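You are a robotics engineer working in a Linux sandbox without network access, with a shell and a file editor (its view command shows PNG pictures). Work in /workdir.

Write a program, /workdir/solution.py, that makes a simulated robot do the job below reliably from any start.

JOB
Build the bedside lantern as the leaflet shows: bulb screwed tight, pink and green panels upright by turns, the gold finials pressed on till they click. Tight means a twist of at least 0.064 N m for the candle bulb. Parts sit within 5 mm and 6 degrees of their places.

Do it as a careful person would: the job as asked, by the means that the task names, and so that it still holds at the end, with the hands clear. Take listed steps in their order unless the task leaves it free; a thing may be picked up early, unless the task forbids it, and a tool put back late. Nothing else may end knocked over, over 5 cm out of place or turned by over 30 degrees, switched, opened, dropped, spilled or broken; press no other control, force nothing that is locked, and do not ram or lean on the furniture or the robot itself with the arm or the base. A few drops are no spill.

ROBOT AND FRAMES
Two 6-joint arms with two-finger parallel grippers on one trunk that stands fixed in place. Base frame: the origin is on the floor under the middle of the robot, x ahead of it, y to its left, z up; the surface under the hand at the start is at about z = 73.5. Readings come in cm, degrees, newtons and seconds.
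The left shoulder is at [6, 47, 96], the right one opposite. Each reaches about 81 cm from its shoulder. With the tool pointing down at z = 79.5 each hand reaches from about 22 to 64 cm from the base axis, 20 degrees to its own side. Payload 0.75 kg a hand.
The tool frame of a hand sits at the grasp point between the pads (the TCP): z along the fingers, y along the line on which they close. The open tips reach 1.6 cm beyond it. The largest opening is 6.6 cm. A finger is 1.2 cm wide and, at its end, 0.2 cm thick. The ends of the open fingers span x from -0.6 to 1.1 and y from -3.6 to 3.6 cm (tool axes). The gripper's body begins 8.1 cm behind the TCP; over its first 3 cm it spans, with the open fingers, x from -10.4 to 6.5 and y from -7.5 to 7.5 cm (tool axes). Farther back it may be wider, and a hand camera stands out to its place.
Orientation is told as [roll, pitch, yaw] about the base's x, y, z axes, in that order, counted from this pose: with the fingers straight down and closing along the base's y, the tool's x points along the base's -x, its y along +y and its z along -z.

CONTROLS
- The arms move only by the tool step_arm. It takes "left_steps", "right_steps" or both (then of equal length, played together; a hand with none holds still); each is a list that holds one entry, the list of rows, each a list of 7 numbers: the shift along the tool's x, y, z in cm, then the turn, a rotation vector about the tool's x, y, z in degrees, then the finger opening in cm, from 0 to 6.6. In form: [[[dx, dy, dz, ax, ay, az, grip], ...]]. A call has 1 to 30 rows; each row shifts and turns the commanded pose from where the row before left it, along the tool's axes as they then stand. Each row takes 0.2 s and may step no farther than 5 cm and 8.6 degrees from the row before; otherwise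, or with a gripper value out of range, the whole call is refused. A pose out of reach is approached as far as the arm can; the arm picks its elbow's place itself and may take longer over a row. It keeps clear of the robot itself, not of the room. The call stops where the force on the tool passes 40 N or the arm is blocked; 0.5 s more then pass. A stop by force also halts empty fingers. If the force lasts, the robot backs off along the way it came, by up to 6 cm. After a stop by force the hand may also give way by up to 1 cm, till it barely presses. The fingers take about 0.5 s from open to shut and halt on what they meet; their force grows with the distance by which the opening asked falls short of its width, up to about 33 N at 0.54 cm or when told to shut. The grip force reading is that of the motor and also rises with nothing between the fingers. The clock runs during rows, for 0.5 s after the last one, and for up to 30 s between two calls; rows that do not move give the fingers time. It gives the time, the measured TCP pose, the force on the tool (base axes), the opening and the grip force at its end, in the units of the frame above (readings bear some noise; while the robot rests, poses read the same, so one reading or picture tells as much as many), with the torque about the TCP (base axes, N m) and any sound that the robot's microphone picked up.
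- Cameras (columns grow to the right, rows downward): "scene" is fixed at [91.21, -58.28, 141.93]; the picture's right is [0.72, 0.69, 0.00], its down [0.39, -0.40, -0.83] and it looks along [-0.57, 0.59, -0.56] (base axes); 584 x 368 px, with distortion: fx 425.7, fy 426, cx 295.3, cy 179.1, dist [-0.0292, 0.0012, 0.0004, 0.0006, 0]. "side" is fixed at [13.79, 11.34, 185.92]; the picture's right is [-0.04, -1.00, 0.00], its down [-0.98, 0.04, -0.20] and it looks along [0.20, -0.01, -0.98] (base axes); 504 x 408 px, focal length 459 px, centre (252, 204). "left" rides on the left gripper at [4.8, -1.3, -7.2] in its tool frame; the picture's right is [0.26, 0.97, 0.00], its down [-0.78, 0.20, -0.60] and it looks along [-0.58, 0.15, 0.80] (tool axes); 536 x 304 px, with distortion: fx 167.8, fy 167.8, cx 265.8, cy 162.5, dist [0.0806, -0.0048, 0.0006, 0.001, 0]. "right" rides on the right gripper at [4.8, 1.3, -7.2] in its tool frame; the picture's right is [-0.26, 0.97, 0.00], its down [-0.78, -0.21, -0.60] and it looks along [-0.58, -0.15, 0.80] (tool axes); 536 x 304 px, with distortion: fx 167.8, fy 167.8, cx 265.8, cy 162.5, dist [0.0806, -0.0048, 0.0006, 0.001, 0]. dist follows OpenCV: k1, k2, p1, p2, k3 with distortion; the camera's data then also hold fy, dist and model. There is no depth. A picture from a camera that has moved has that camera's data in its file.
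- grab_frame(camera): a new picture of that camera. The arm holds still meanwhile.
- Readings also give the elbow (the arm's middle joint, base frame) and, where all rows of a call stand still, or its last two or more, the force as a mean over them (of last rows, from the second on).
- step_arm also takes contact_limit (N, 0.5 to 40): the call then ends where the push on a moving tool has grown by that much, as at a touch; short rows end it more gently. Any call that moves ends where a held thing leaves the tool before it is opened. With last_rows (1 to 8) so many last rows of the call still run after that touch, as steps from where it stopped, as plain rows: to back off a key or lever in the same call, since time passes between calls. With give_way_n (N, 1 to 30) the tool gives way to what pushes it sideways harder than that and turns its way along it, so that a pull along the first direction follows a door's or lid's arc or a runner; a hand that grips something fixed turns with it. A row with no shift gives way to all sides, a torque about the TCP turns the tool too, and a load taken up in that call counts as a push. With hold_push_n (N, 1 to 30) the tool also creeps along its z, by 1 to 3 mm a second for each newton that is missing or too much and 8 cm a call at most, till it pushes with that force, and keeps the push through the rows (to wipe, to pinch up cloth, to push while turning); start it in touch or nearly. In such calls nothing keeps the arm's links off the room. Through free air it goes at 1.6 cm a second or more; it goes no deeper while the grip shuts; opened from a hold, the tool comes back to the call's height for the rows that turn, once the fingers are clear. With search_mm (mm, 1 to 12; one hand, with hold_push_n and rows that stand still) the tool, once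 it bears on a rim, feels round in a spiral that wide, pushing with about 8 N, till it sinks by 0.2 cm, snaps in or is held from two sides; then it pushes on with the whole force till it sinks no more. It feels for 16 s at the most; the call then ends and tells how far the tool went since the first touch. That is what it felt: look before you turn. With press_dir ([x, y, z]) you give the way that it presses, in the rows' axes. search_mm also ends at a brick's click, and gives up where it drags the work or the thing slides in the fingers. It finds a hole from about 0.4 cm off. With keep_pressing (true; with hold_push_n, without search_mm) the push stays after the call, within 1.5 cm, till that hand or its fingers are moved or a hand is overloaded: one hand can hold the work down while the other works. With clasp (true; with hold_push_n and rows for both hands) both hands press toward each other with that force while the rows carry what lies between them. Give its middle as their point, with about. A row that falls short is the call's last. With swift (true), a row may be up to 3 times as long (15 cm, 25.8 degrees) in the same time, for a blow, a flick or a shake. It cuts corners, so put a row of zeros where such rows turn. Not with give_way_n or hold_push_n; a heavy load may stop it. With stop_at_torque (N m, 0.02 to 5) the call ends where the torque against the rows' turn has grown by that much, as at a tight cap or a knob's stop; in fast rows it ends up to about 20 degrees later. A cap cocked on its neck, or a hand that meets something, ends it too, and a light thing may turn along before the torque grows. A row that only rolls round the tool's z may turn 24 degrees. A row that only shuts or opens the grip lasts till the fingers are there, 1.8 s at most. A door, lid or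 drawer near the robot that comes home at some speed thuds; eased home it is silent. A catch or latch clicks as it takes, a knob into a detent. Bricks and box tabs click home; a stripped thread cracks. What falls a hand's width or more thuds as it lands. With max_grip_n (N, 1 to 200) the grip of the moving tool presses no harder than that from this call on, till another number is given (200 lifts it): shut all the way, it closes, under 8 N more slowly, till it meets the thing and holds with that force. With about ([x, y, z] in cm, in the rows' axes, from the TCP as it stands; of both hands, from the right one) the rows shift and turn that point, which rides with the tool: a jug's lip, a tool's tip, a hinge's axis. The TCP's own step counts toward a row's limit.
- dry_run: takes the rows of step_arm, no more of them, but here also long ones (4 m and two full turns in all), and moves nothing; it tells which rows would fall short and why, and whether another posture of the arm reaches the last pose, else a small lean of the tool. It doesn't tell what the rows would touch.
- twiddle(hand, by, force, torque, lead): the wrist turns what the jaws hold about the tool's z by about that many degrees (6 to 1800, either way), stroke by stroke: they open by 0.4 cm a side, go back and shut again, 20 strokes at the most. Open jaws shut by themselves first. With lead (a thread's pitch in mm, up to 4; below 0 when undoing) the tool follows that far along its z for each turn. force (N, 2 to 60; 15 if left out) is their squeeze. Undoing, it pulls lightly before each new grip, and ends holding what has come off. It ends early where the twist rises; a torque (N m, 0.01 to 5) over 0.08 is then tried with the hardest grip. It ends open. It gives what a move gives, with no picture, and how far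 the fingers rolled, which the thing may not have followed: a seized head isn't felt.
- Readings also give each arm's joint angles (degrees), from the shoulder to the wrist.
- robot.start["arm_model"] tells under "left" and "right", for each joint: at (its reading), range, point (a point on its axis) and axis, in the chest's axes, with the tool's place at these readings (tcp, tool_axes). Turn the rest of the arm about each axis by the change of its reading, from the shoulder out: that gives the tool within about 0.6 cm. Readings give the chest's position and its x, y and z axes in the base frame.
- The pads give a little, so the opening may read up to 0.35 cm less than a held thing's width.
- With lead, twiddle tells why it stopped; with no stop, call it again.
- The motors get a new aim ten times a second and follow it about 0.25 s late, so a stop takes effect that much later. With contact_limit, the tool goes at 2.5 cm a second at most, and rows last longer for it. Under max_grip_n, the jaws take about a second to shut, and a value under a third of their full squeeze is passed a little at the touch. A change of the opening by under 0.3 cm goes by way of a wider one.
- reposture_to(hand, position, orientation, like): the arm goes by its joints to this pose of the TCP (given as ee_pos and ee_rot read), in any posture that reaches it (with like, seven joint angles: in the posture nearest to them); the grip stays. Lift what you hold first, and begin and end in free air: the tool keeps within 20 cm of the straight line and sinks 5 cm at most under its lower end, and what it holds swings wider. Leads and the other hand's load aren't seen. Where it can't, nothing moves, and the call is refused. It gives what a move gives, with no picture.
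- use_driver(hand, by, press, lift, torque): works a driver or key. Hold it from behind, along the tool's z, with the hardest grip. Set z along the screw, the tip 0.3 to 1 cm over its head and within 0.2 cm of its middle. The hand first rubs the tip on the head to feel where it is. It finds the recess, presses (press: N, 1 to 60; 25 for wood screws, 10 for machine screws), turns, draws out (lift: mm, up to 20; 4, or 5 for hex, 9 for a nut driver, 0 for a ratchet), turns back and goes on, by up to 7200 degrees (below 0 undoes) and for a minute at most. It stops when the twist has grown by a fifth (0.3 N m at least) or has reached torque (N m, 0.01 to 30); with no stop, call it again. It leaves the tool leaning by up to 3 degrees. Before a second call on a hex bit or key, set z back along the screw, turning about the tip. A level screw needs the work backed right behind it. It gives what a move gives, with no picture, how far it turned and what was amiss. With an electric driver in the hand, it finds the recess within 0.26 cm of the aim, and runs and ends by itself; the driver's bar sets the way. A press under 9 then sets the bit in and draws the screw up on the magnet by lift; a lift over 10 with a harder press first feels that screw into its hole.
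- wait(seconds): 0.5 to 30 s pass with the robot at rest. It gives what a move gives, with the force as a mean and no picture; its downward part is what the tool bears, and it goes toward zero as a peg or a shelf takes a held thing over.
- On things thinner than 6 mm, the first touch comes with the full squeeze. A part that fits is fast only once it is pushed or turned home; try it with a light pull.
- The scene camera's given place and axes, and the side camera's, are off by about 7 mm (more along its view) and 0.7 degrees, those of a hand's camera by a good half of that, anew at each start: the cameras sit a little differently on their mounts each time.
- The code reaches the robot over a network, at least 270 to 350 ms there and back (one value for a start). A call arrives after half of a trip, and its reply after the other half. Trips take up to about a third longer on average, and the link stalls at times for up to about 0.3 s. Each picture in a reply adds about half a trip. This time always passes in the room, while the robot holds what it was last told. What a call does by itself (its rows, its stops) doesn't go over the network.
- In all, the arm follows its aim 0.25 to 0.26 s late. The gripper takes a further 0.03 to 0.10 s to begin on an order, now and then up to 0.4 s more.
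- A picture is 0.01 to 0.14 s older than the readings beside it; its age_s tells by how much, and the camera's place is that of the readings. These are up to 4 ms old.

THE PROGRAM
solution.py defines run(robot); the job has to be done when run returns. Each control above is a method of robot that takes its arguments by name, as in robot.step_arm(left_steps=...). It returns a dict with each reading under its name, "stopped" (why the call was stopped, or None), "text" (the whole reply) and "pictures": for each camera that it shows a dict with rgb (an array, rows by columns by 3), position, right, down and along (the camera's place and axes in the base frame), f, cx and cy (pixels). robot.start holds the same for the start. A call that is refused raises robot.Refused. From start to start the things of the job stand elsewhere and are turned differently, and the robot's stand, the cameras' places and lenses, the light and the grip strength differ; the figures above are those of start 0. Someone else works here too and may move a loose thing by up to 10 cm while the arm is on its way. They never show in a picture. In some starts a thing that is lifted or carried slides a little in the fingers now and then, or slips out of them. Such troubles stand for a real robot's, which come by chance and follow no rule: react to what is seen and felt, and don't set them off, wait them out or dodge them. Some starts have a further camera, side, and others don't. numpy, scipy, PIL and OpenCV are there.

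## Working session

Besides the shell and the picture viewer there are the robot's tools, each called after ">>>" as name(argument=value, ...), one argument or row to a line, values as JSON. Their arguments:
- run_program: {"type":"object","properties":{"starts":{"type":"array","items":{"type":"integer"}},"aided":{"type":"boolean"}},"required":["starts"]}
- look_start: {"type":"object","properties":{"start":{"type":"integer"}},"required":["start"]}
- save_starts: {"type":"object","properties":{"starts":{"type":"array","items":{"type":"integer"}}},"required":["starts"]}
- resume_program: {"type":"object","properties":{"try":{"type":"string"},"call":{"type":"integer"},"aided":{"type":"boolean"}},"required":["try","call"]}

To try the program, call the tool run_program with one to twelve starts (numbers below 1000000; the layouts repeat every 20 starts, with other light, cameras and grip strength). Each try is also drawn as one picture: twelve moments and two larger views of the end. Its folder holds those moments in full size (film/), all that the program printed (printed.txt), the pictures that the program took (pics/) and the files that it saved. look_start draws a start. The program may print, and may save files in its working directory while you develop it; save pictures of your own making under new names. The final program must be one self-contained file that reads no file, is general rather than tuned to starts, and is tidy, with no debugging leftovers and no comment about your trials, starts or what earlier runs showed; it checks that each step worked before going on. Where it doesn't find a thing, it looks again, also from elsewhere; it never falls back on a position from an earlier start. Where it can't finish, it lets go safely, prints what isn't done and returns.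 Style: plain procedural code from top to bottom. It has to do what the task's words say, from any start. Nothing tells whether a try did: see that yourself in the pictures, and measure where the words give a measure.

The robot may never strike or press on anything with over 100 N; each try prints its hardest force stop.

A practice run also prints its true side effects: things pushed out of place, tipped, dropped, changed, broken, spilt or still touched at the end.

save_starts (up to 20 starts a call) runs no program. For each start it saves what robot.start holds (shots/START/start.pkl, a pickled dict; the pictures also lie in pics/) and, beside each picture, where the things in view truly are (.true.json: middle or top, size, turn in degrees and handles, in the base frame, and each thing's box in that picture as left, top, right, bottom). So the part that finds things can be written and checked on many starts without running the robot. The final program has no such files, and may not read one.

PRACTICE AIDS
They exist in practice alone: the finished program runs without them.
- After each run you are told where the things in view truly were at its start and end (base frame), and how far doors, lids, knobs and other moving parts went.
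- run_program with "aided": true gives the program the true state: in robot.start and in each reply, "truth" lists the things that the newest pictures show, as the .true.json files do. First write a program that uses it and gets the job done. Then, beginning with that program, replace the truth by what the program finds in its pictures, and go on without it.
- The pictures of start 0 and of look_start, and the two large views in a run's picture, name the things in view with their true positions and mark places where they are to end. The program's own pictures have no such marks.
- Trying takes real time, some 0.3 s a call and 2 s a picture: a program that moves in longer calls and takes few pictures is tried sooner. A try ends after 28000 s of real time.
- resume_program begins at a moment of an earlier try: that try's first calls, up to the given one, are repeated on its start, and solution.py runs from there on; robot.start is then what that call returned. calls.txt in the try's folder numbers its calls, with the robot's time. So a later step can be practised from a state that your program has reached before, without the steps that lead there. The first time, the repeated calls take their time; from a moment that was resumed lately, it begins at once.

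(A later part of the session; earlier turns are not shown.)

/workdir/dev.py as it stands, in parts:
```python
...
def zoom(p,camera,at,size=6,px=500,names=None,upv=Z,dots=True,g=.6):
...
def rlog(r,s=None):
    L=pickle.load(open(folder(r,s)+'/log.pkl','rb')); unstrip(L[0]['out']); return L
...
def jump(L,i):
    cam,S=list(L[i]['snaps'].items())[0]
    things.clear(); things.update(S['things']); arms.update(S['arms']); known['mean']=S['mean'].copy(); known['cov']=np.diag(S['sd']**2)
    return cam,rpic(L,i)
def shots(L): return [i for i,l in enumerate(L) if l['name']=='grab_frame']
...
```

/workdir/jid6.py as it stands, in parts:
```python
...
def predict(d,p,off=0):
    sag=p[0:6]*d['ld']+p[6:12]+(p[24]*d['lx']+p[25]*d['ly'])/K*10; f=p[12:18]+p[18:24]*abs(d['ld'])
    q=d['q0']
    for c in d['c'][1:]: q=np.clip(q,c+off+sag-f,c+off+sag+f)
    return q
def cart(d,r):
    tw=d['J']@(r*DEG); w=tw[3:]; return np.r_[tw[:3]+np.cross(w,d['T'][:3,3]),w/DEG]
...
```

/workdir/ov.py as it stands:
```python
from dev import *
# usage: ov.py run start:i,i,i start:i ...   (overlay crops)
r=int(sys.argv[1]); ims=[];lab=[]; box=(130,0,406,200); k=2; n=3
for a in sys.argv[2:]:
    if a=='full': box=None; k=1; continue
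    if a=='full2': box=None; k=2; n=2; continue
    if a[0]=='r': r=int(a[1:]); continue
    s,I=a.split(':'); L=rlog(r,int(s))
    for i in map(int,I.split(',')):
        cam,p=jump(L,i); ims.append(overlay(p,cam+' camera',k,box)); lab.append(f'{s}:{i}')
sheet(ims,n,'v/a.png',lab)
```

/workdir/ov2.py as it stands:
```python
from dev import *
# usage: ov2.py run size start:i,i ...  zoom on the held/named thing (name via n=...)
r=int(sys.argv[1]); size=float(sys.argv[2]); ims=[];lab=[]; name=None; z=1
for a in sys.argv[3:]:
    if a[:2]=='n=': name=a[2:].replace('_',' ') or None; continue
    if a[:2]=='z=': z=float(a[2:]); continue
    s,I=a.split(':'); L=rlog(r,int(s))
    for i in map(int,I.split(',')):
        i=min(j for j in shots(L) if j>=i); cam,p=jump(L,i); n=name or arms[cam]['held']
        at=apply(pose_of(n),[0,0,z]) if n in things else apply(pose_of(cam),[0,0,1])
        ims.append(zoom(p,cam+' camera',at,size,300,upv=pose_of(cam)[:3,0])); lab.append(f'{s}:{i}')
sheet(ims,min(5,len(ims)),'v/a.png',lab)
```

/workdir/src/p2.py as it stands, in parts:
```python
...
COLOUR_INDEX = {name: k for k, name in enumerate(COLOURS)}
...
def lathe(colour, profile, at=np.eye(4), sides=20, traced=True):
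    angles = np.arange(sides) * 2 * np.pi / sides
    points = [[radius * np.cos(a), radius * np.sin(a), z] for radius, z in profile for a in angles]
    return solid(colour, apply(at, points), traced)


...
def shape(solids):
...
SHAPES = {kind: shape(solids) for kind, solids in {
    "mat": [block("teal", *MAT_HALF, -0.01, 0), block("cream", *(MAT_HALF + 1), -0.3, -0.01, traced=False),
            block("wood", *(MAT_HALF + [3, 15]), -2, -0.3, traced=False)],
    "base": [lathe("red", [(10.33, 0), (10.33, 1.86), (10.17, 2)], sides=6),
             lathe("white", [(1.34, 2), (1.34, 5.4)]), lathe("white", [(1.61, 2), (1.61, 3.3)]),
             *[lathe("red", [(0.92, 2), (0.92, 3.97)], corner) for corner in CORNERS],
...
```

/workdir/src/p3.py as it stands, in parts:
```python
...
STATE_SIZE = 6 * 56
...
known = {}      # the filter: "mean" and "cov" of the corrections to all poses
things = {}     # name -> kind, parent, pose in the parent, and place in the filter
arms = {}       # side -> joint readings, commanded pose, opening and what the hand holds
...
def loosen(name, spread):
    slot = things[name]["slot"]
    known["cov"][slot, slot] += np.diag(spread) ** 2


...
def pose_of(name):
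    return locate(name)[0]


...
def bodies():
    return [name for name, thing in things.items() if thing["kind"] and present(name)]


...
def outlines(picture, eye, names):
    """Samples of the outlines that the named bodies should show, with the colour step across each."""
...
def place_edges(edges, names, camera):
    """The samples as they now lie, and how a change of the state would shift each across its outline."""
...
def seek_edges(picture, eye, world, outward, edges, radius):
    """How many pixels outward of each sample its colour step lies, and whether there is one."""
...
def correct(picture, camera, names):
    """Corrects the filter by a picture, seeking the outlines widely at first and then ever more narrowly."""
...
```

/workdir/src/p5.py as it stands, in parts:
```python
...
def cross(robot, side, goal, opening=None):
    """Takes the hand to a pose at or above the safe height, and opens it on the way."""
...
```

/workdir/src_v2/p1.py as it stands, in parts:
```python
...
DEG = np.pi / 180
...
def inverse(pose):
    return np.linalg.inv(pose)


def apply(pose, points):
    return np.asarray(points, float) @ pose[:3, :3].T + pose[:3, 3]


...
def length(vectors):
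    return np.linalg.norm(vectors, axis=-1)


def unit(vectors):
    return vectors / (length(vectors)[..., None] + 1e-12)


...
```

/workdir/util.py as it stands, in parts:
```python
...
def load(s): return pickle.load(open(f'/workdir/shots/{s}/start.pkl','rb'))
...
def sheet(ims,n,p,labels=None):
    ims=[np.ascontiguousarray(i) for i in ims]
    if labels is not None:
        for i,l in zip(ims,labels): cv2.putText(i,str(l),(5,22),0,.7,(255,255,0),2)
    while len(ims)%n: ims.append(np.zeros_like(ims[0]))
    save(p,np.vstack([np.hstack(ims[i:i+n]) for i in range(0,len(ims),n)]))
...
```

```bash
cd /workdir && cat > jid7.py <<'E'
exec(open('jid6.py').read().split("if __name__")[0])
p=pickle.load(open('jp.pkl','rb'))
def off_of(d,drift):
    w=drift[3:]*DEG; tw=np.r_[drift[:3]-np.cross(w,d['T'][:3,3]),w]; return np.linalg.solve(d['J'],tw)/DEG
def foot(d,c): return c[:3]+np.cross(c[3:]*DEG,d['T'][:3,2]*13)
for g in(0,.05,.1,.2,.3,.5):
    C=[];key=None;dr={};KK=[]
    for d in D:
        k=(d['run'],d['side']); drift=dr.setdefault(k,np.zeros(6))
        if not d['free']: continue
        c=cart(d,d['q']-predict(d,p,off_of(d,drift)))
        if d['fine']: C.append(np.r_[c,foot(d,c)]); KK.append(d)
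        drift+=g*np.clip(c,-.4,.4)
    C=np.array(C); print(g,1.48*np.median(abs(C),0),C.std(0))
    if g==.2: C2=C
n=np.array([len(d['c']) for d in KK]); 
for a,b in((5,6),(6,8),(8,10),(10,12)): k=(n>=a)&(n<b); print(a,k.sum(),1.48*np.median(abs(C2[k]),0))
for run in sorted({d['run'] for d in KK}):
    k=np.array([d['run']==run for d in KK]); print(run,k.sum(),1.48*np.median(abs(C2[k]),0))
for i in np.argsort(-abs(C2[:,2]))[:14]:
    d=KK[i]; print(d['run'],d['i'],d['side'],C2[i,:6],'q',d['q'].round(),'r',d['q']-predict(d,p),d['held'],d['F'])
E
time python jid7.py
```

```text
0 [0.12 0.11 0.15 0.2  0.18 0.21 0.13 0.13 0.15] [0.19 0.19 0.37 0.4  0.27 0.26 0.23 0.26 0.39]
0.05 [0.09 0.08 0.12 0.19 0.17 0.17 0.1  0.1  0.13] [0.16 0.15 0.32 0.37 0.25 0.2  0.2  0.21 0.33]
0.1 [0.08 0.07 0.12 0.2  0.17 0.16 0.09 0.1  0.13] [0.15 0.14 0.31 0.36 0.25 0.2  0.19 0.2  0.33]
0.2 [0.08 0.07 0.12 0.2  0.17 0.16 0.09 0.1  0.13] [0.14 0.13 0.3  0.35 0.25 0.2  0.18 0.19 0.32]
0.3 [0.08 0.07 0.12 0.2  0.17 0.16 0.09 0.1  0.13] [0.14 0.13 0.3  0.35 0.24 0.2  0.18 0.19 0.31]
0.5 [0.08 0.08 0.13 0.2  0.18 0.16 0.09 0.1  0.13] [0.14 0.13 0.29 0.34 0.24 0.2  0.18 0.18 0.31]
5 47 [0.12 0.11 0.25 0.3  0.22 0.25 0.16 0.16 0.26]
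6 684 [0.08 0.07 0.11 0.2  0.16 0.16 0.09 0.1  0.12]
8 29 [0.08 0.08 0.2  0.25 0.19 0.15 0.13 0.12 0.21]
10 2 [0.03 0.13 0.24 0.25 0.28 0.15 0.09 0.18 0.24]
011_start0 5 [0.07 0.11 0.07 0.27 0.38 0.15 0.08 0.15 0.09]
011_start13 40 [0.07 0.13 0.15 0.21 0.18 0.17 0.08 0.15 0.15]
011_start16 99 [0.12 0.13 0.16 0.29 0.24 0.16 0.12 0.18 0.16]
011_start18 80 [0.08 0.07 0.1  0.19 0.17 0.18 0.11 0.09 0.1 ]
011_start3 92 [0.1  0.08 0.18 0.27 0.21 0.14 0.16 0.14 0.19]
011_start7 68 [0.08 0.07 0.16 0.2  0.18 0.17 0.08 0.08 0.16]
011_start8 1 [0.11 0.08 0.06 0.2  0.05 0.21 0.13 0.04 0.05]
011_start9 78 [0.11 0.11 0.22 0.33 0.19 0.18 0.13 0.17 0.22]
012_start16 27 [0.07 0.05 0.11 0.12 0.17 0.17 0.09 0.07 0.11]
012_start18 34 [0.07 0.04 0.06 0.14 0.12 0.12 0.08 0.06 0.06]
012_start20 27 [0.06 0.08 0.1  0.13 0.09 0.13 0.08 0.12 0.08]
012_start27 46 [0.07 0.08 0.1  0.15 0.17 0.17 0.09 0.1  0.11]
012_start29 22 [0.03 0.05 0.05 0.17 0.1  0.18 0.05 0.08 0.06]
012_start3 40 [0.06 0.05 0.07 0.16 0.1  0.16 0.07 0.05 0.07]
012_start30 70 [0.07 0.06 0.1  0.16 0.13 0.15 0.08 0.09 0.11]
012_start8 33 [0.08 0.06 0.07 0.17 0.22 0.16 0.14 0.08 0.09]
011_start9 485 left [ 0.16 -0.37  1.73 -2.04 -0.4   0.45] q [ 66.  30.  77.   9.  55. -31.] r [-0.15 -0.75 -1.97  0.06  0.4   0.93] pink 2 [ 1.4  0.  20.1]
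011_start9 475 left [ 0.29 -0.35  1.64 -2.04 -0.46  0.22] q [ 66.  30.  77.  10.  55. -32.] r [-0.3  -0.67 -1.77  0.25  0.28  0.42] pink 2 [ 0.9  0.6 18.5]
011_start3 465 right [-0.35  0.69  1.6   1.56 -0.7   0.38] q [54. 31. 72. -2. 73. 50.] r [ 0.76 -1.23 -1.09  0.17  0.57  0.34] pink 1 [-1.6  2.3 22.2]
011_start9 424 left [ 0.35 -0.12  1.48 -1.69 -0.51  0.15] q [ 66.  31.  74.   8.  60. -30.] r [-0.32 -0.88 -1.39  0.22  0.43  0.29] pink 2 [-0.1  2.4 15.9]
011_start9 536 left [ 0.14 -0.34  1.32 -1.51 -0.5   0.08] q [ 66.  29.  79.   9.  54. -31.] r [-0.12 -0.56 -1.5  -0.13  0.18  0.56] pink 2 [-2.6  7.6 14.4]
011_start3 327 left [ 0.59  0.01  1.29 -1.3  -0.64  0.21] q [ 63.  31.  71.  -1.  74. -49.] r [-0.49 -0.89 -1.23  0.05  0.66 -0.35] pink 1 [ 2.4 -0.9 19.3]
011_start3 429 right [ 0.85  0.01  1.24  1.32 -1.42 -0.51] q [55. 28. 77. -8. 66. 55.] r [-0.62 -0.97 -0.69 -0.49 -0.32  0.08] pink 1 [ 4.   3.5 14.2]
011_start3 331 left [ 0.5   0.    1.2  -0.95 -0.64  0.24] q [ 63.  31.  71.  -1.  74. -49.] r [-0.4  -0.73 -1.47 -0.17  0.96 -0.16] pink 1 [ 3.3 -1.5 19.3]
011_start9 585 left [ 0.39 -0.25  1.2  -1.3  -0.29  0.57] q [ 65.  27.  84.  14.  48. -36.] r [-0.2  -0.44 -1.42 -0.19  0.2   1.05] pink 2 [-1.6  5.2 14.4]
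011_start9 530 left [ 0.3   0.03  1.19 -0.93 -0.2   0.28] q [ 66.  28.  81.  11.  52. -33.] r [-0.39 -0.6  -1.17 -0.08  0.64  0.51] pink 2 [-4.3  9.9 13.4]
011_start3 435 right [ 0.95  0.01  1.18  1.   -1.73  0.08] q [ 56.  27.  79. -10.  63.  55.] r [-0.63 -0.84 -0.84 -0.92 -0.38 -0.32] pink 1 [ 5.5  4.  16.2]
011_start3 398 left [ 0.3   0.    1.16 -0.93 -0.52 -0.12] q [ 64.  33.  69.  -4.  77. -48.] r [-0.28 -0.85 -1.27 -0.12  0.91 -0.54] pink 1 [ 0.6  1.3 16.5]
011_start3 394 left [ 0.28 -0.13  1.15 -1.05 -0.81 -0.29] q [ 64.  33.  69.  -4.  76. -48.] r [-0.06 -0.75 -1.24 -0.3   0.67 -0.41] pink 1 [ 2.  -2.2 19.1]
011_start7 367 left [ 0.52 -0.28  1.1  -1.22 -1.33  0.33] q [51. 35. 67. -4. 66. 22.] r [-0.18 -0.39 -1.16 -0.26 -0.38 -0.07] pink 1 [ 8.7 -8.2 13.7]
real	0m3.404s
user	0m3.518s
sys	0m0.083s
```

```bash
cd /workdir && awk -F'[][ ]' '$2>=50 && $2<=118' runs/012_start27/notes.txt | grep -v "find\|paper" | cut -c1-150 | grep -v "CHECKP" | head -80; grep -H "again" runs/012_start*/notes.txt | awk '$4>0.6' | cut -c10-120 | head -50
```

```text
[50 106s] inspect post 3 63/0.59 base 9/1.00
[50 106s] hover [0.15 0.09 0.07] 0.40 [ 0.01 -0.01  0.03 -0.05  0.13 -0.02]
[51 108s] lower 1.55 [-0.05 -0.06  1.92] [0.1 0.1 3.1]
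[53 110s] inspect post 3 62/0.61 base 11/1.00
[53 110s] hover [-0.12  0.18  0.01] 0.35 [ 0.01 -0.01  0.02 -0.06  0.13 -0.03]
[54 113s] lower 1.55 [ 0.21 -0.17  1.94] [ 3.4 -4.3  6.7]
[56 115s] inspect post 3 65/0.60 base 8/1.00
[56 115s] hover [ 0.14 -0.03  0.26] 0.37 [ 0.01 -0.01  0.02 -0.09  0.12 -0.01]
[57 117s] lower 1.55 [ 0.2  -0.14  1.94] [ 1.4 -2.   4.9]
[59 119s] inspect post 3 61/0.60 base 11/1.00
[59 119s] hover [-0.05 -0.04  0.14] 0.10 [ 0.01 -0.01  0.01 -0.1   0.16 -0.02]
[60 122s] lower 1.55 [ 0.   -0.04  1.62] [ 2.2 -3.4  3.5]
[61 123s] lower 1.05 [ 0.01 -0.06  1.35] [ 1.1 -1.7  3.4]
[63 126s] inspect post 3 60/0.61 base 13/1.00
[63 126s] hover [-0.23  0.11 -0.19] 0.46 [ 0.01 -0.01  0.01 -0.09  0.24 -0.05]
[65 128s] inspect post 3 64/0.59 base 9/1.00
[65 128s] hover [ 0.07 -0.02  0.02] 0.09 [ 0.01 -0.01  0.01 -0.08  0.21 -0.07]
[66 131s] lower 1.55 [ 0.16 -0.19  1.95] [ 2.5 -3.1  5.4]
[68 133s] inspect post 3 62/0.59 base 12/1.00
[68 133s] hover [ 0.09  0.04 -0.04] 0.21 [ 0.02 -0.01  0.01 -0.09  0.22 -0.09]
[69 135s] lower 1.55 [ 0.16 -0.2   1.96] [ 3.1 -3.6  7.1]
[71 137s] inspect post 3 65/0.56 base 7/1.00
[71 137s] hover [0.07 0.07 0.21] 0.18 [ 0.01 -0.01  0.01 -0.11  0.13 -0.08]
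[72 140s] lower 1.55 [ 0.33 -0.16  1.95] [ 3.2 -5.1  6. ]
[74 142s] inspect post 3 61/0.61 base 13/1.00
[74 142s] hover [ 0.12  0.03 -0.05] 0.30 [ 0.01 -0.01  0.   -0.12  0.16 -0.08]
[75 144s] lower 1.55 [ 0.06 -0.12  1.86] [ 1.5 -2.   3. ]
[77 146s] inspect post 3 61/0.60 base 11/1.00
[77 146s] hover [-0.36  0.18 -0.34] 0.76 [ 0.01 -0.01  0.   -0.13  0.22 -0.09]
[79 149s] inspect post 3 68/0.61 base 7/1.00
[79 149s] hover [0.17 0.   0.18] 0.20 [ 0.01 -0.01 -0.   -0.15  0.19 -0.08]
[80 152s] lower 1.55 [ 0.2  -0.31  1.94] [ 4.3 -6.   6.7]
[82 154s] inspect post 3 66/0.65 base 11/1.00
[82 154s] hover [ 0.16 -0.24  0.25] 0.65 [ 0.01 -0.01 -0.   -0.17  0.15 -0.08]
[84 156s] inspect post 3 63/0.63 base 12/1.00
[84 156s] hover [ 0.05 -0.04  0.08] 0.23 [ 0.01 -0.01 -0.01 -0.19  0.08 -0.08]
[85 159s] lower 1.55 [ 0.11 -0.18  1.95] [ 2.9 -3.4  5.4]
[87 161s] inspect post 3 64/0.62 base 10/1.00
[87 161s] hover [-0.09  0.07  0.02] 0.41 [ 0.01 -0.01 -0.01 -0.21  0.14 -0.08]
[88 163s] lower 1.55 [ 0.21 -0.29  1.96] [ 4.  -4.5  8.1]
[90 166s] inspect post 3 66/0.42 base 12/1.00
[90 166s] again 0.57 [ 0.04 -0.03 -0.03 -0.52  1.45  0.28]
[90 166s] hover [ 0.18  0.   -0.01] 0.26 [ 0.01 -0.01 -0.01 -0.23  0.21 -0.07]
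[91 168s] lower 1.55 [ 0.23 -0.36  1.94] [ 4.3 -6.1  7.5]
[91 168s] TROUBLE the post 3 doesn't go into its place
[101 188s] missing []
[104 199s] inspect post 3 63/0.65
[106 203s] inspect post 3 62/0.55
[106 203s] again 0.57 [ 0.08 -0.01 -0.24 -0.6   2.03 -0.4 ]
[106 203s] gauged [-0.02 -0.01 -0.01 -0.53  2.9  -0.04]
[109 209s] inspect post 3 73/0.46 base 0/0.00
[109 209s] again 0.46 [-0.11 -0.01  0.08 -0.46  3.48 -0.33]
[111 212s] inspect post 3 71/0.58 base 0/0.00
[113 215s] inspect post 3 69/0.67 base 5/1.00
[113 215s] hover [ 0.   -0.08  0.47] 0.35 [-0.04 -0.01  0.01 -0.65  3.05 -0.39]
[114 217s] lower 1.55 [ 0.05 -0.18  1.86] [ 1.3 -1.1  3.5]
[116 219s] inspect post 3 66/0.66 base 7/1.00
[116 219s] hover [-0.05  0.08 -0.04] 0.06 [-0.04 -0.01  0.01 -0.72  2.98 -0.49]
[117 222s] lower 1.55 [ 0.01 -0.02  1.68] [-1.6  2.4  2.2]
[118 223s] lower 1.05 [ 0.14 -0.2   1.61] [ 1.3 -2.3  4. ]
start16/notes.txt:[221 365s] again 0.75 [ 0.2   0.07 -0.55 -0.19  3.37  0.01]
start16/notes.txt:[244 406s] again 0.70 [ 0.18 -0.02 -0.63 -0.07  1.49  0.06]
start16/notes.txt:[369 612s] again 0.64 [-1.27  0.   -0.02  0.31 -4.34 -0.74]
start16/notes.txt:[377 627s] again 0.62 [-1.43  0.06  0.23  0.09 -3.65 -0.1 ]
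start16/notes.txt:[385 640s] again 0.62 [-1.43  0.06  0.15  0.05 -5.72  0.05]
start16/notes.txt:[389 646s] again 0.61 [-1.57  0.09  0.43 -0.02 -5.72 -0.08]
start18/notes.txt:[160 310s] again 0.65 [ 0.   -0.06  0.01  0.58  3.48 -0.41]
start18/notes.txt:[247 462s] again 0.71 [-0.02 -0.01  0.03 -0.05  0.58 -1.14]
start18/notes.txt:[326 605s] again 0.68 [-0.41 -0.11 -0.    0.    0.    1.02]
start27/notes.txt:[46 100s] again 0.64 [ 0.04 -0.03 -0.01 -0.38 -2.09  0.34]
start27/notes.txt:[188 338s] again 0.71 [-0.62  0.5  -0.02  0.    0.    0.13]
start27/notes.txt:[376 658s] again 0.64 [ 0.01  0.04 -0.3   0.91 -5.52  0.35]
start29/notes.txt:[67 137s] again 0.62 [ 0.07 -0.06  0.16 -0.04  0.2  -0.01]
start29/notes.txt:[159 274s] again 0.62 [ 0.19 -0.04 -0.22 -0.11 -1.24 -0.08]
start29/notes.txt:[161 278s] again 0.66 [ 0.19 -0.04 -0.18 -0.61 -0.47 -0.05]
start29/notes.txt:[232 393s] again 0.86 [ 0.1   0.08 -0.54  0.3   0.42 -0.18]
start3/notes.txt:[85 151s] again 0.63 [-0.14  0.01 -0.01  0.45  3.53 -0.26]
start3/notes.txt:[88 155s] again 0.62 [-0.12 -0.01 -0.03  0.24  5.52 -0.25]
start3/notes.txt:[196 333s] again 0.63 [ 0.04 -0.01 -0.07 -0.24 -2.04 -0.11]
start3/notes.txt:[298 521s] again 0.81 [ 0.5  -0.    0.    0.    0.   -1.07]
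start30/notes.txt:[196 325s] again 0.98 [-0.09 -0.02 -0.25  1.94  0.37 -0.04]
start30/notes.txt:[284 483s] again 0.97 [-0.08  0.03  0.07 -1.62 -3.93 -1.61]
start30/notes.txt:[542 963s] again 0.72 [-0.01 -0.01  0.07  0.43  1.93 -0.01]
start30/notes.txt:[548 973s] again 0.73 [ 0.03  0.06 -0.13 -0.58  0.88 -0.25]
start30/notes.txt:[570 1011s] again 0.66 [ 0.11  0.04 -0.19  0.2   5.09  0.72]
start8/notes.txt:[369 638s] again 0.62 [-0.43  0.17 -1.1   1.   -7.13 -1.71]
start8/notes.txt:[398 682s] again 0.76 [ -0.75   0.11  -0.79  -0.07 -11.89  -2.69]
```

```bash
cd /workdir && python ov.py 12 30:196,204,206,378,426,440,443,445,447
```

```text
(no output)
```

View /workdir/v/a.png

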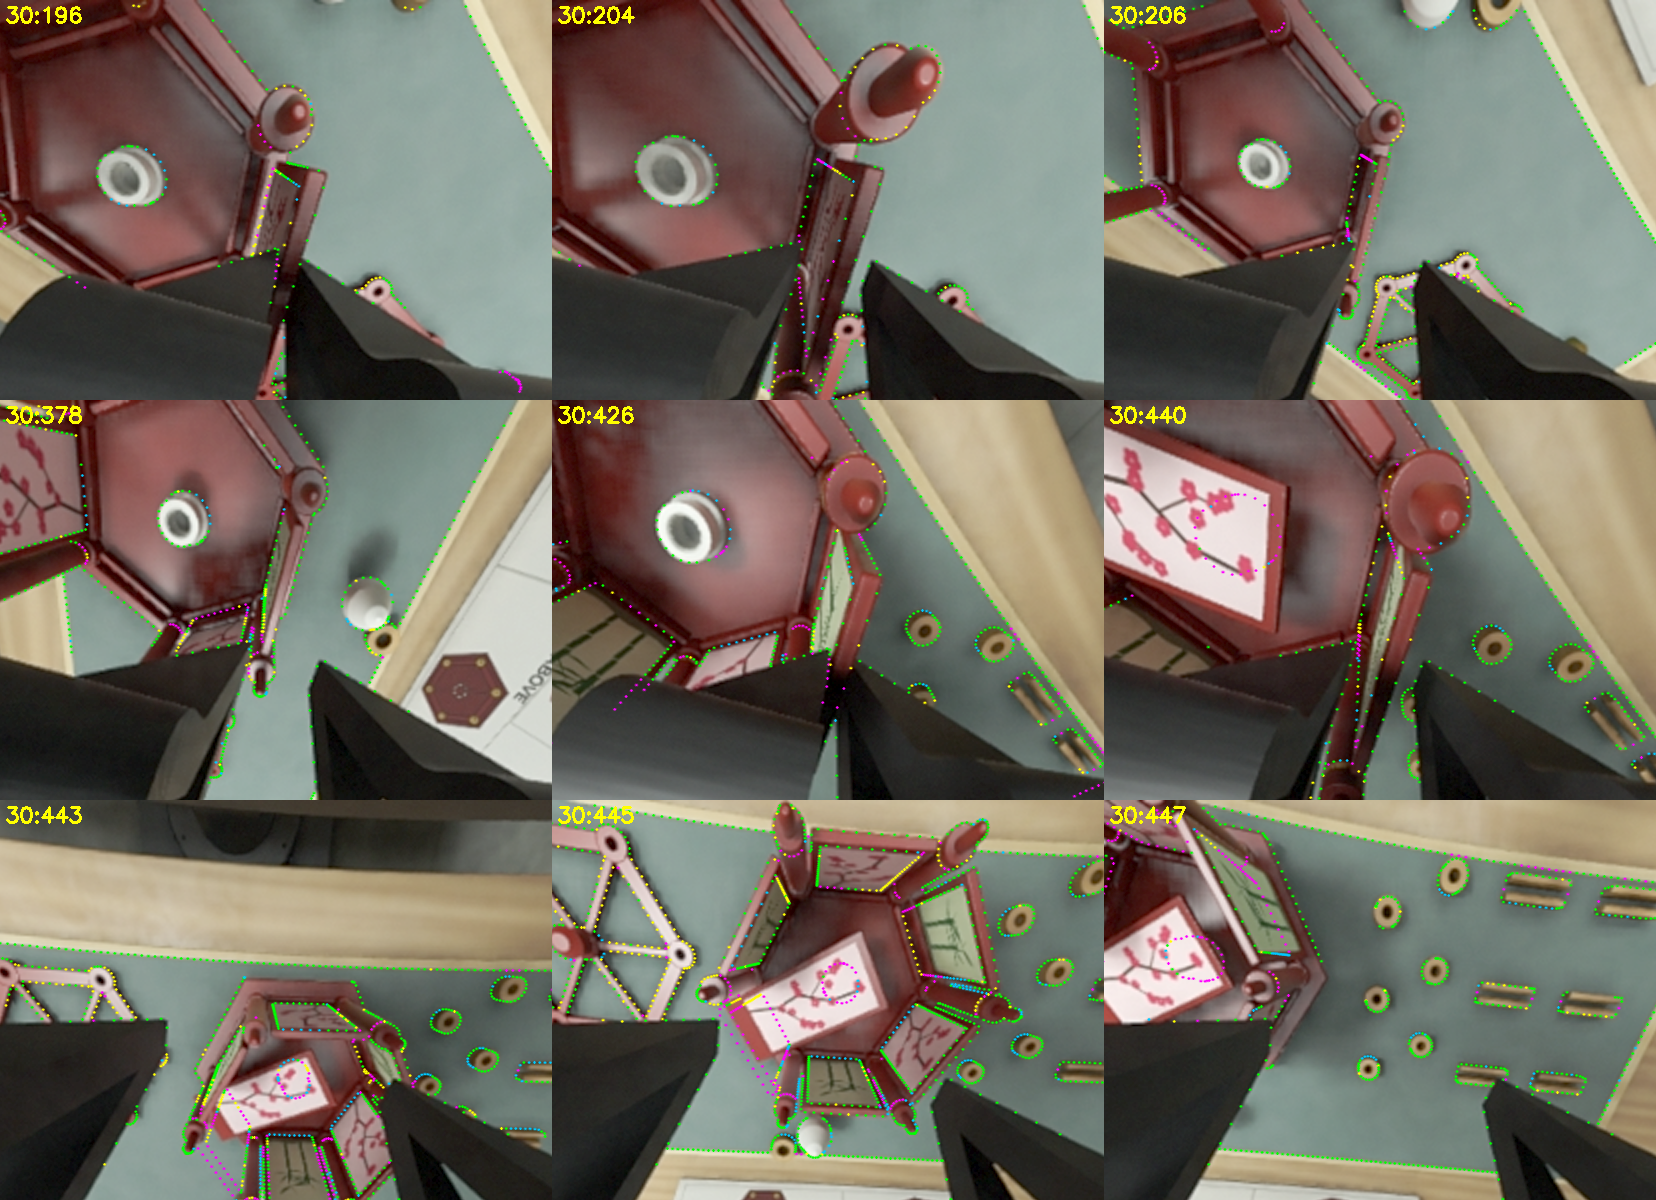

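```bash
cd /workdir && awk -F'[][ ]' '$2>=239 && $2<=276' runs/012_start3/notes.txt | cut -c1-170 | head -50; awk -F'[][ ]' '$2>=234 && $2<=260' runs/012_start18/notes.txt | cut -c1-170 | head -40; python ov.py 12 3:248,250,252,254,256 18:245,247,249,251
```

```text
[239 401s] missing []
[239 401s] sits [('post 5', array([-0.09,  0.04,  0.05]), np.float64(0.1691675264755152)), ('post 1', array([-0.06,  0.02,  0.02]), np.float64(0.19004377046133714)), ('po
[239 401s] CHECKPOINT
[239 401s] plan 4.18 left pink 3 relay 0.00
[242 418s] inspect pink 3 25/0.81
[244 421s] inspect pink 3 46/0.70
[246 423s] inspect pink 3 67/0.77
[246 423s] at pink 3 [-0.16  0.1   0.04]
[247 425s] opening 0.38
[249 427s] inspect pink 3 51/0.65
[249 427s] held [-0.06 -0.02 -0.04  0.48 -0.17 -0.15]
[252 434s] inspect pink 3 39/0.73 base 44/0.98
[254 438s] inspect pink 3 39/0.88 base 64/0.94
[256 441s] inspect pink 3 35/0.26 base 88/0.92
[256 441s] again 0.37 [-0.14 -0.02 -0.14 -0.01 -1.45  0.11]
[256 441s] TROUBLE the pink 3 isn't where it was
[266 461s] missing []
[267 468s] TROUBLE the pink 3 can't be brought to its place as it is held
[275 478s] missing []
[276 482s] TROUBLE the pink 3 can't be brought to its place as it is held
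[234 428s] missing []
[234 428s] sits [('post 4', array([-0.04, -0.01, -0.01]), np.float64(0.15861946799527957)), ('post 2', array([-0.05, -0.02, -0.02]), np.float64(0.09007585253743873)), ('p
[234 428s] CHECKPOINT
[234 428s] plan 4.24 left pink 3 relay 0.00
[237 445s] inspect pink 3 24/0.69
[239 448s] inspect pink 3 50/0.74
[241 451s] inspect pink 3 73/0.78
[241 451s] at pink 3 [-0.01 -0.01  0.01]
[242 453s] opening 0.35
[244 455s] inspect pink 3 50/0.81
[244 455s] held [ 0.08 -0.03  0.02  0.28  0.36 -0.33]
[247 462s] inspect pink 3 37/0.52 base 53/0.95
[247 462s] again 0.71 [-0.02 -0.01  0.03 -0.05  0.58 -1.14]
[249 466s] inspect pink 3 39/0.44 base 71/0.91
[249 466s] again 0.57 [ 0.12 -0.09 -0.28 -0.32 -2.32 -0.51]
[251 469s] inspect pink 3 36/0.26 base 87/0.90
[251 469s] again 0.22 [ 0.46 -0.05 -0.03 -0.04 -0.73 -0.04]
[251 469s] TROUBLE the pink 3 isn't where it was
[260 486s] missing []
[260 486s] TROUBLE the pink 3 can't be brought to its place as it is heldTraceback (most recent call last):
  File "/workdir/ov.py", line 10, in <module>
    cam,p=jump(L,i); ims.append(overlay(p,cam+' camera',k,box)); lab.append(f'{s}:{i}')
          ~~~~^^^^^
  File "/workdir/dev.py", line 54, in jump
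    cam,S=list(L[i]['snaps'].items())[0]
               ~~~~^^^^^^^^^
KeyError: 'snaps'
```

View /workdir/v/a.png

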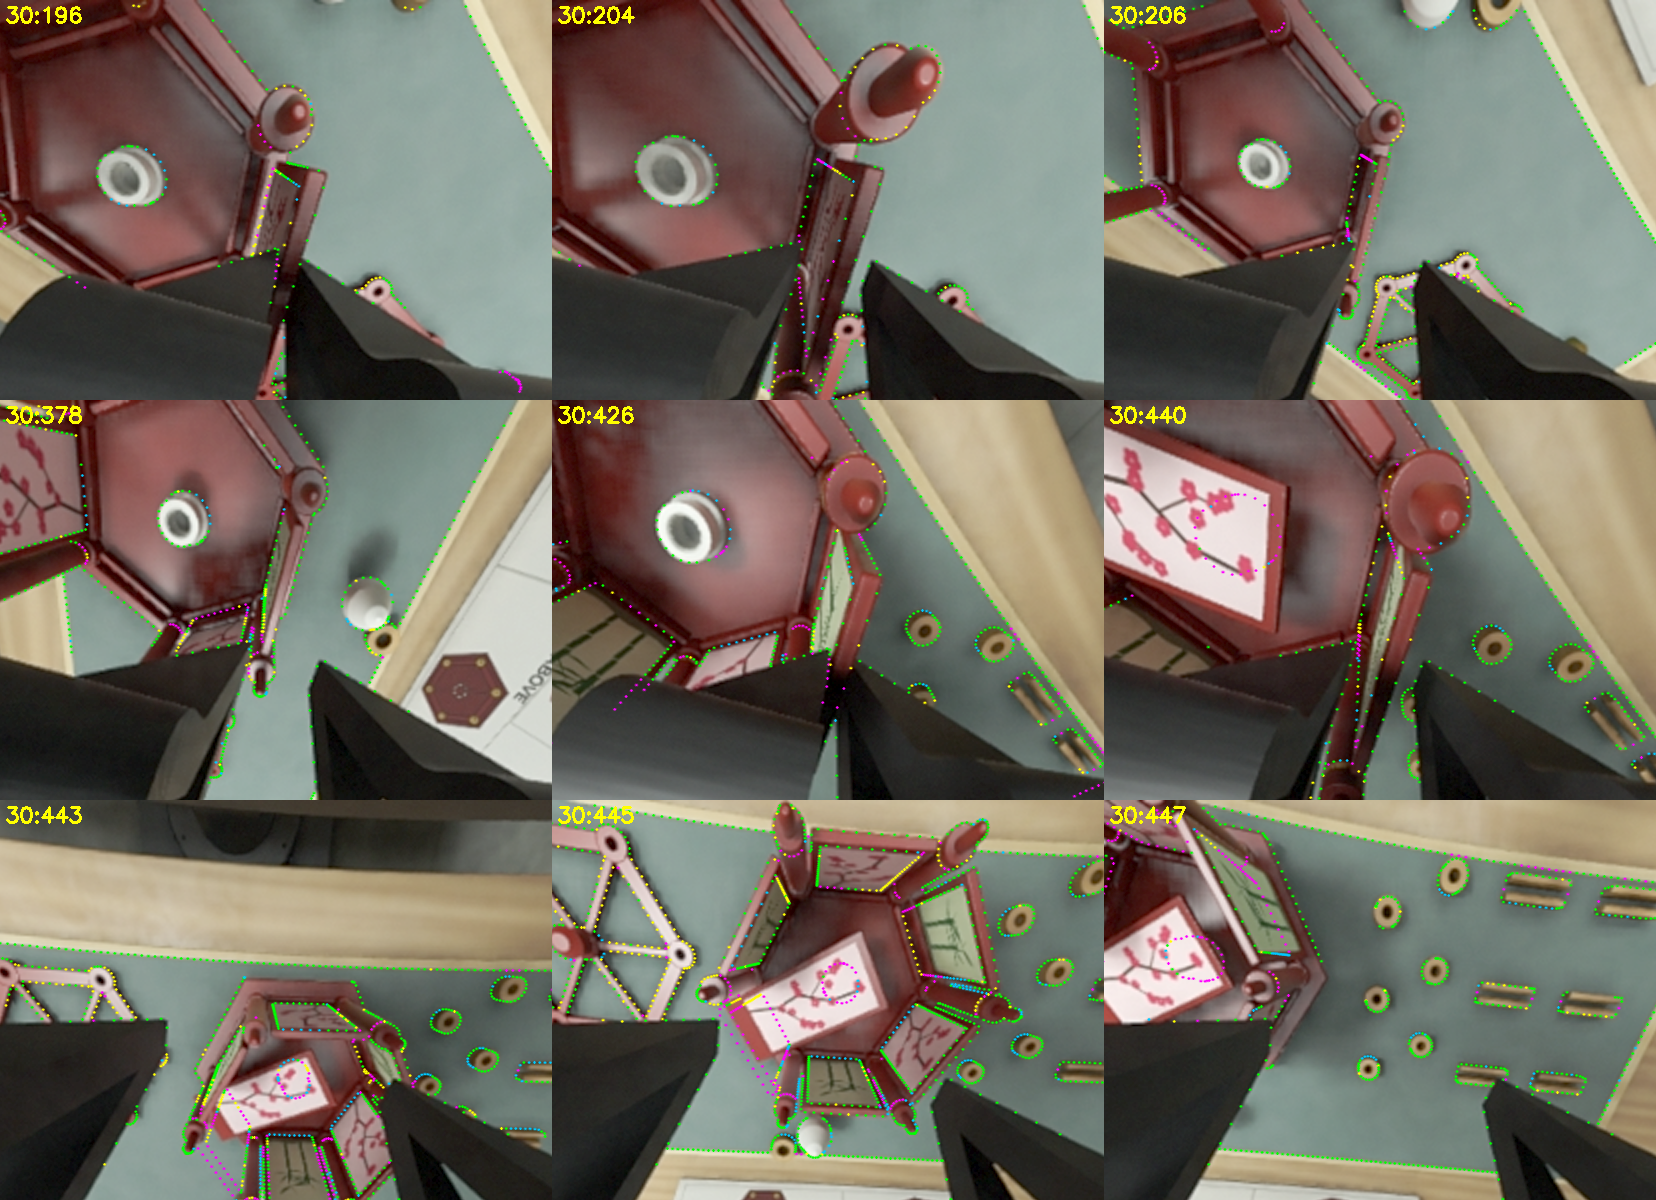

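```bash
cd /workdir && sed -i 's/        cam,p=jump(L,i); ims.append(overlay/        i=min(j for j in shots(L) if j>=i); cam,p=jump(L,i); ims.append(overlay/' ov.py && python ov2.py 12 9 z=6 3:249,252,254,256 18:244,247,249,251 30:189,196 
```

```text
(no output)
```

View /workdir/v/a.png

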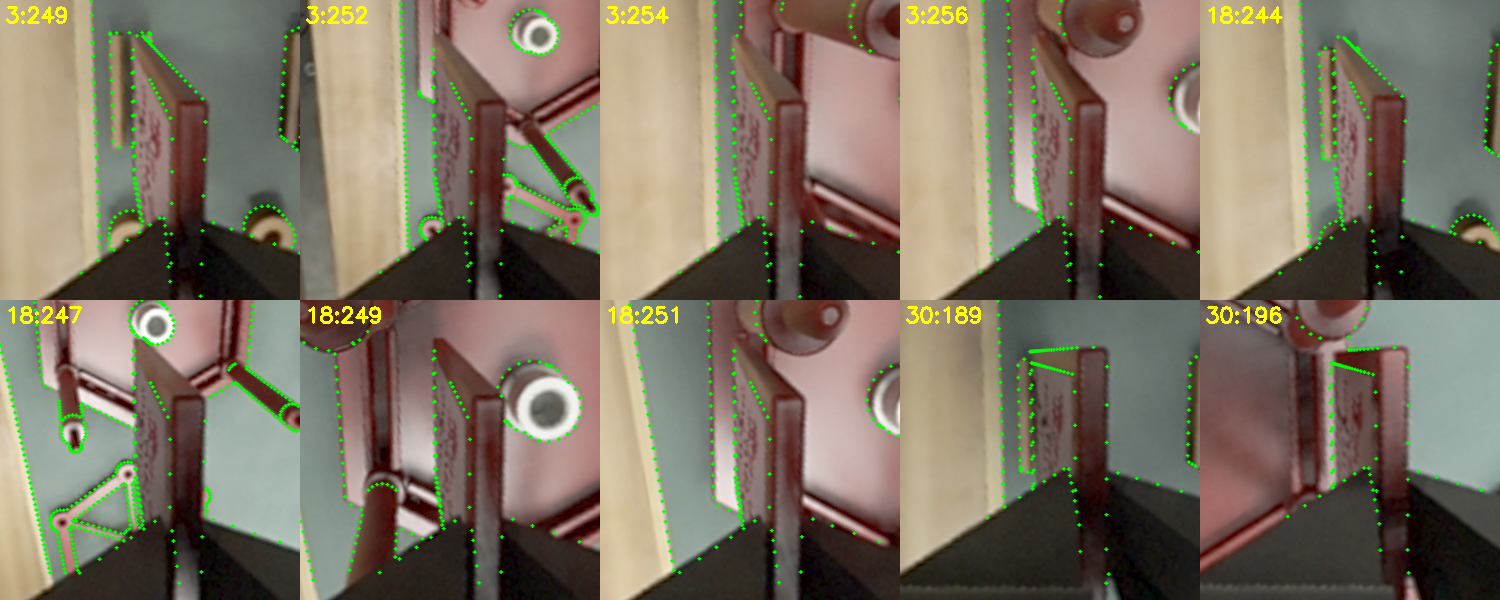

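```bash
cd /workdir
grep -h "at finial\|held" runs/012_start{16,8,20,27,29}/notes.txt | grep "at finial" | head -30; grep "plan.*finial" runs/012_start{16,8,20,27,29}/notes.txt | cut -c10-
```

```text
[215 355s] at finial 1 [ 0.08  0.02 -0.02]
[238 396s] at finial 1 [-0.19 -0.02 -0.09]
[273 452s] at finial 1 [ 0.2  -0.12  0.09]
[234 397s] at finial 1 [-0.09 -0.12 -0.19]
[251 426s] at finial 1 [ 0.01 -0.09 -0.09]
[310 533s] at finial 2 [ 0.08 -0.01  0.16]
[229 389s] at finial 1 [-0.01 -0.03  0.09]
start16/notes.txt:[208 340s] plan 2.48 right finial 1 relay 0.00
start16/notes.txt:[231 380s] plan 0.47 left finial 1  15.00
start16/notes.txt:[267 438s] plan 2.34 left finial 1  40.00
start16/notes.txt:[400 660s] plan 0.76 left finial 1  0.00
start8/notes.txt:[228 384s] plan 1.46 right finial 1  40.00
start20/notes.txt:[244 410s] plan 2.06 right finial 1  48.00
start27/notes.txt:[304 520s] plan 1.27 right finial 2  28.00
start29/notes.txt:[210 352s] plan 0.99 right finial 4  15.00
start29/notes.txt:[223 376s] plan 1.23 right finial 1  15.00
```

```bash
cd /workdir && cat > zf.py <<'E'
from dev import *
# zf.py run kind size z start:i,i ... : zoom on the nearest thing of a kind, poses as logged, with the current shapes
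r=int(sys.argv[1]); kind=sys.argv[2]; size=float(sys.argv[3]); z=float(sys.argv[4]); ims=[];lab=[]; dots=True; px=300; n=5
for a in sys.argv[5:]:
    if a=='nodots': dots=False; continue
    if a[:3]=='px=': px=int(a[3:]); n=1600//px; continue
    s,I=a.split(':'); L=rlog(r,int(s))
    for i in map(int,I.split(',')):
        i=min(j for j in shots(L) if j>=i); cam,p=jump(L,i)
        name=min([b for b in bodies() if b.startswith(kind)],key=lambda b:length(pose_of(b)[:3,3]-pose_of(cam)[:3,3]))
        ims.append(zoom(p,cam+' camera',apply(pose_of(name),[0,0,z]),size,px,upv=pose_of(cam)[:3,0],dots=dots)); lab.append(f'{s}:{i}')
sheet(ims,min(n,len(ims)),'v/a.png',lab)
E
python zf.py 12 finial 4.5 1.1 16:212,214,216,219,221 8:232,234,236,239,244 20:248,250,252,255,260 27:308,310,312,315,320
```

```text
(no output)
```

View /workdir/v/a.png

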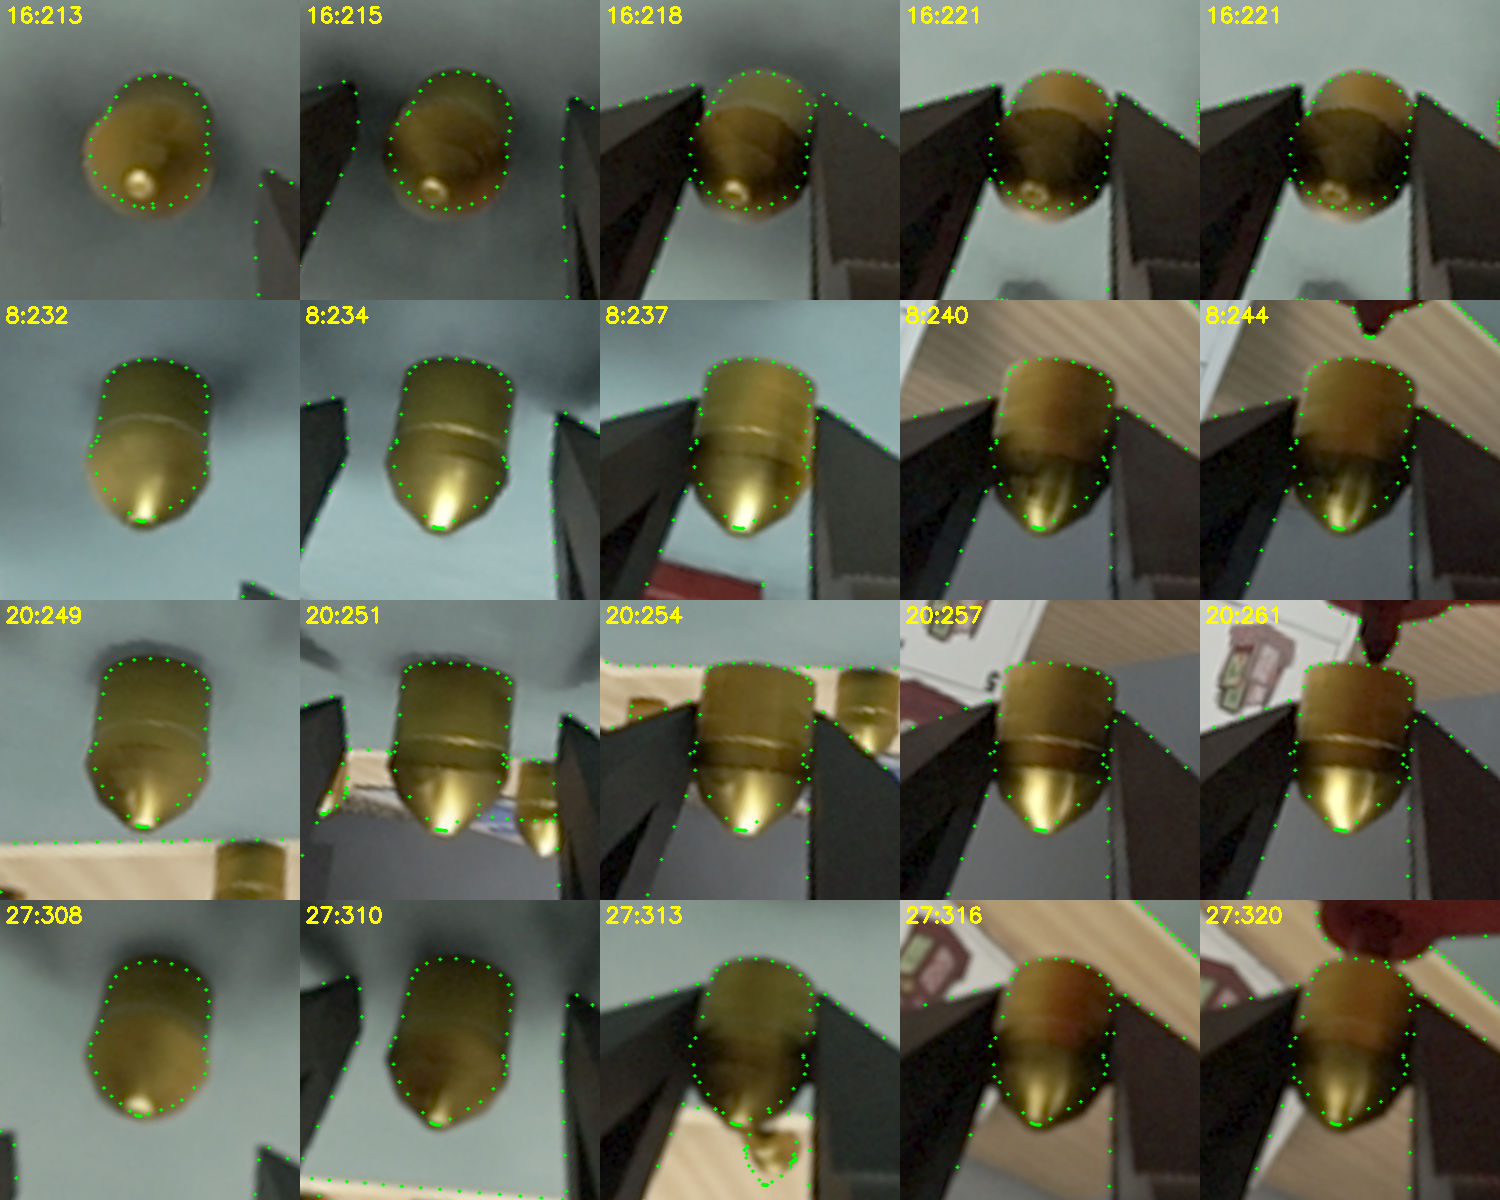

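```bash
cd /workdir && cat > sf.py <<'E'
from dev import *
from scipy.optimize import least_squares
def gather(r,specs,kind,near=99):
    P=[]
    for a in specs:
        s,I=a.split(':'); L=rlog(r,int(s))
        for i in map(int,I.split(',')):
            i=min(j for j in shots(L) if j>=i); cam,p=jump(L,i)
            name=min([b for b in bodies() if b.startswith(kind)],key=lambda b:length(pose_of(b)[:3,3]-pose_of(cam)[:3,3]))
            P.append(dict(lab=f'{s}:{i}',p=p,cam=cam,name=name,things=dict(things),arms={k:dict(v) for k,v in arms.items()},mean=known['mean'].copy()))
    return P
def enter(e,spread):
    things.clear(); things.update(e['things']); arms.update(e['arms']); known['mean']=e['mean'].copy(); known['cov']=np.zeros((STATE_SIZE,STATE_SIZE))
    loosen(e['name'],spread); loosen(e['cam']+' camera',[.03,.03,.03,.1,.1,.1])
def refit(e,spread):
    enter(e,spread); m=correct(e['p'],e['cam']+' camera',[e['name']]); return m.get(e['name'],(0,0))
def rim_points(e,spread,radius=3.5):
    """observed edge points: rays in the thing's frame"""
    refit(e,spread); cam=e['cam']+' camera'; ed=outlines(e['p'],pose_of(cam),[e['name']]); eye,W,O,_=place_edges(ed,[e['name']],cam)
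    off,found=seek_edges(e['p'],eye,W,O,ed,np.full(len(W),radius)); T=inverse(pose_of(e['name']))
    k=found&np.isin(ed['outer'],[COLOUR_INDEX[c] for c in('teal','other','wood','cream')])
    return dict(pt=ed['point'][k],n=ed['normal'][k],off=(off*ed['pixel'])[k],w=ed['weight'][k],pix=ed['pixel'][k],eye=apply(T,eye[:3,3]))
E
cat > sf1.py <<'E'
from sf import *
P=gather(12,'16:212,214,216,219,236,238,241 8:232,234,236,239,244 20:248,250,252,255,260 27:308,310,312 29:227,229,232'.split(),'finial')
def make(p): SHAPES['finial']=shape([lathe('gold',[(p[0],0),(p[0],p[1])]),lathe('gold',[(p[0],p[1]),(p[2],p[3]),(p[4],p[5]),(p[6],p[7]),(.1,p[8])])])
p=np.array([.85,1.1,.92,1.4,.72,1.78,.4,2.12,2.42]); sp=[.08,.08,.03,.3,.5,0]
for it in range(4):
    make(p); R=[rim_points(e,sp) for e in P]
    def res(x):
        make(x[:9]); pts=SHAPES['finial']['solids']; out=[]
        for k,r in enumerate(R):
            obs=r['pt']+r['n']*r['off'][:,None]+x[9+3*k:12+3*k]; ray=unit(obs-r['eye']); n=unit(r['n']-ray*(r['n']*ray).sum(1)[:,None])
            d=(obs*n).sum(1)-(SHAPES['finial']['points']@n.T).max(0)
            out+=[d/r['pix']*np.sqrt(r['w']),x[9+3*k:12+3*k]/[.1,.1,.05]*.5]
        return np.concatenate(out+[(x[:9]-[.85,1.1,.92,1.4,.72,1.78,.4,2.12,2.42])/.3])
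    x=least_squares(res,np.r_[p,np.zeros(3*len(P))],loss='soft_l1',f_scale=.3,max_nfev=6).x; p=x[:9]; print(p)
make(p); ims=[]
for e in P:
    m=refit(e,sp); ims.append(zoom(e['p'],e['cam']+' camera',apply(pose_of(e['name']),[0,0,1.1]),4,200,upv=pose_of(e['cam'])[:3,0],names=[e['name']])); e['lab']+=' %.2f'%m[1]
sheet(ims,8,'v/a.png',[e['lab'] for e in P])
E
time python sf1.py
```

```text
[0.83 1.11 0.81 1.73 0.87 1.59 0.65 1.9  2.39]
[0.82 1.1  0.82 1.68 0.84 1.64 0.7  1.88 2.39]
[0.84 1.1  0.84 1.62 0.84 1.64 0.71 1.87 2.39]
[0.85 1.1  0.84 1.61 0.83 1.63 0.7  1.88 2.37]
real	0m15.147s
user	0m19.039s
sys	0m0.135s
```

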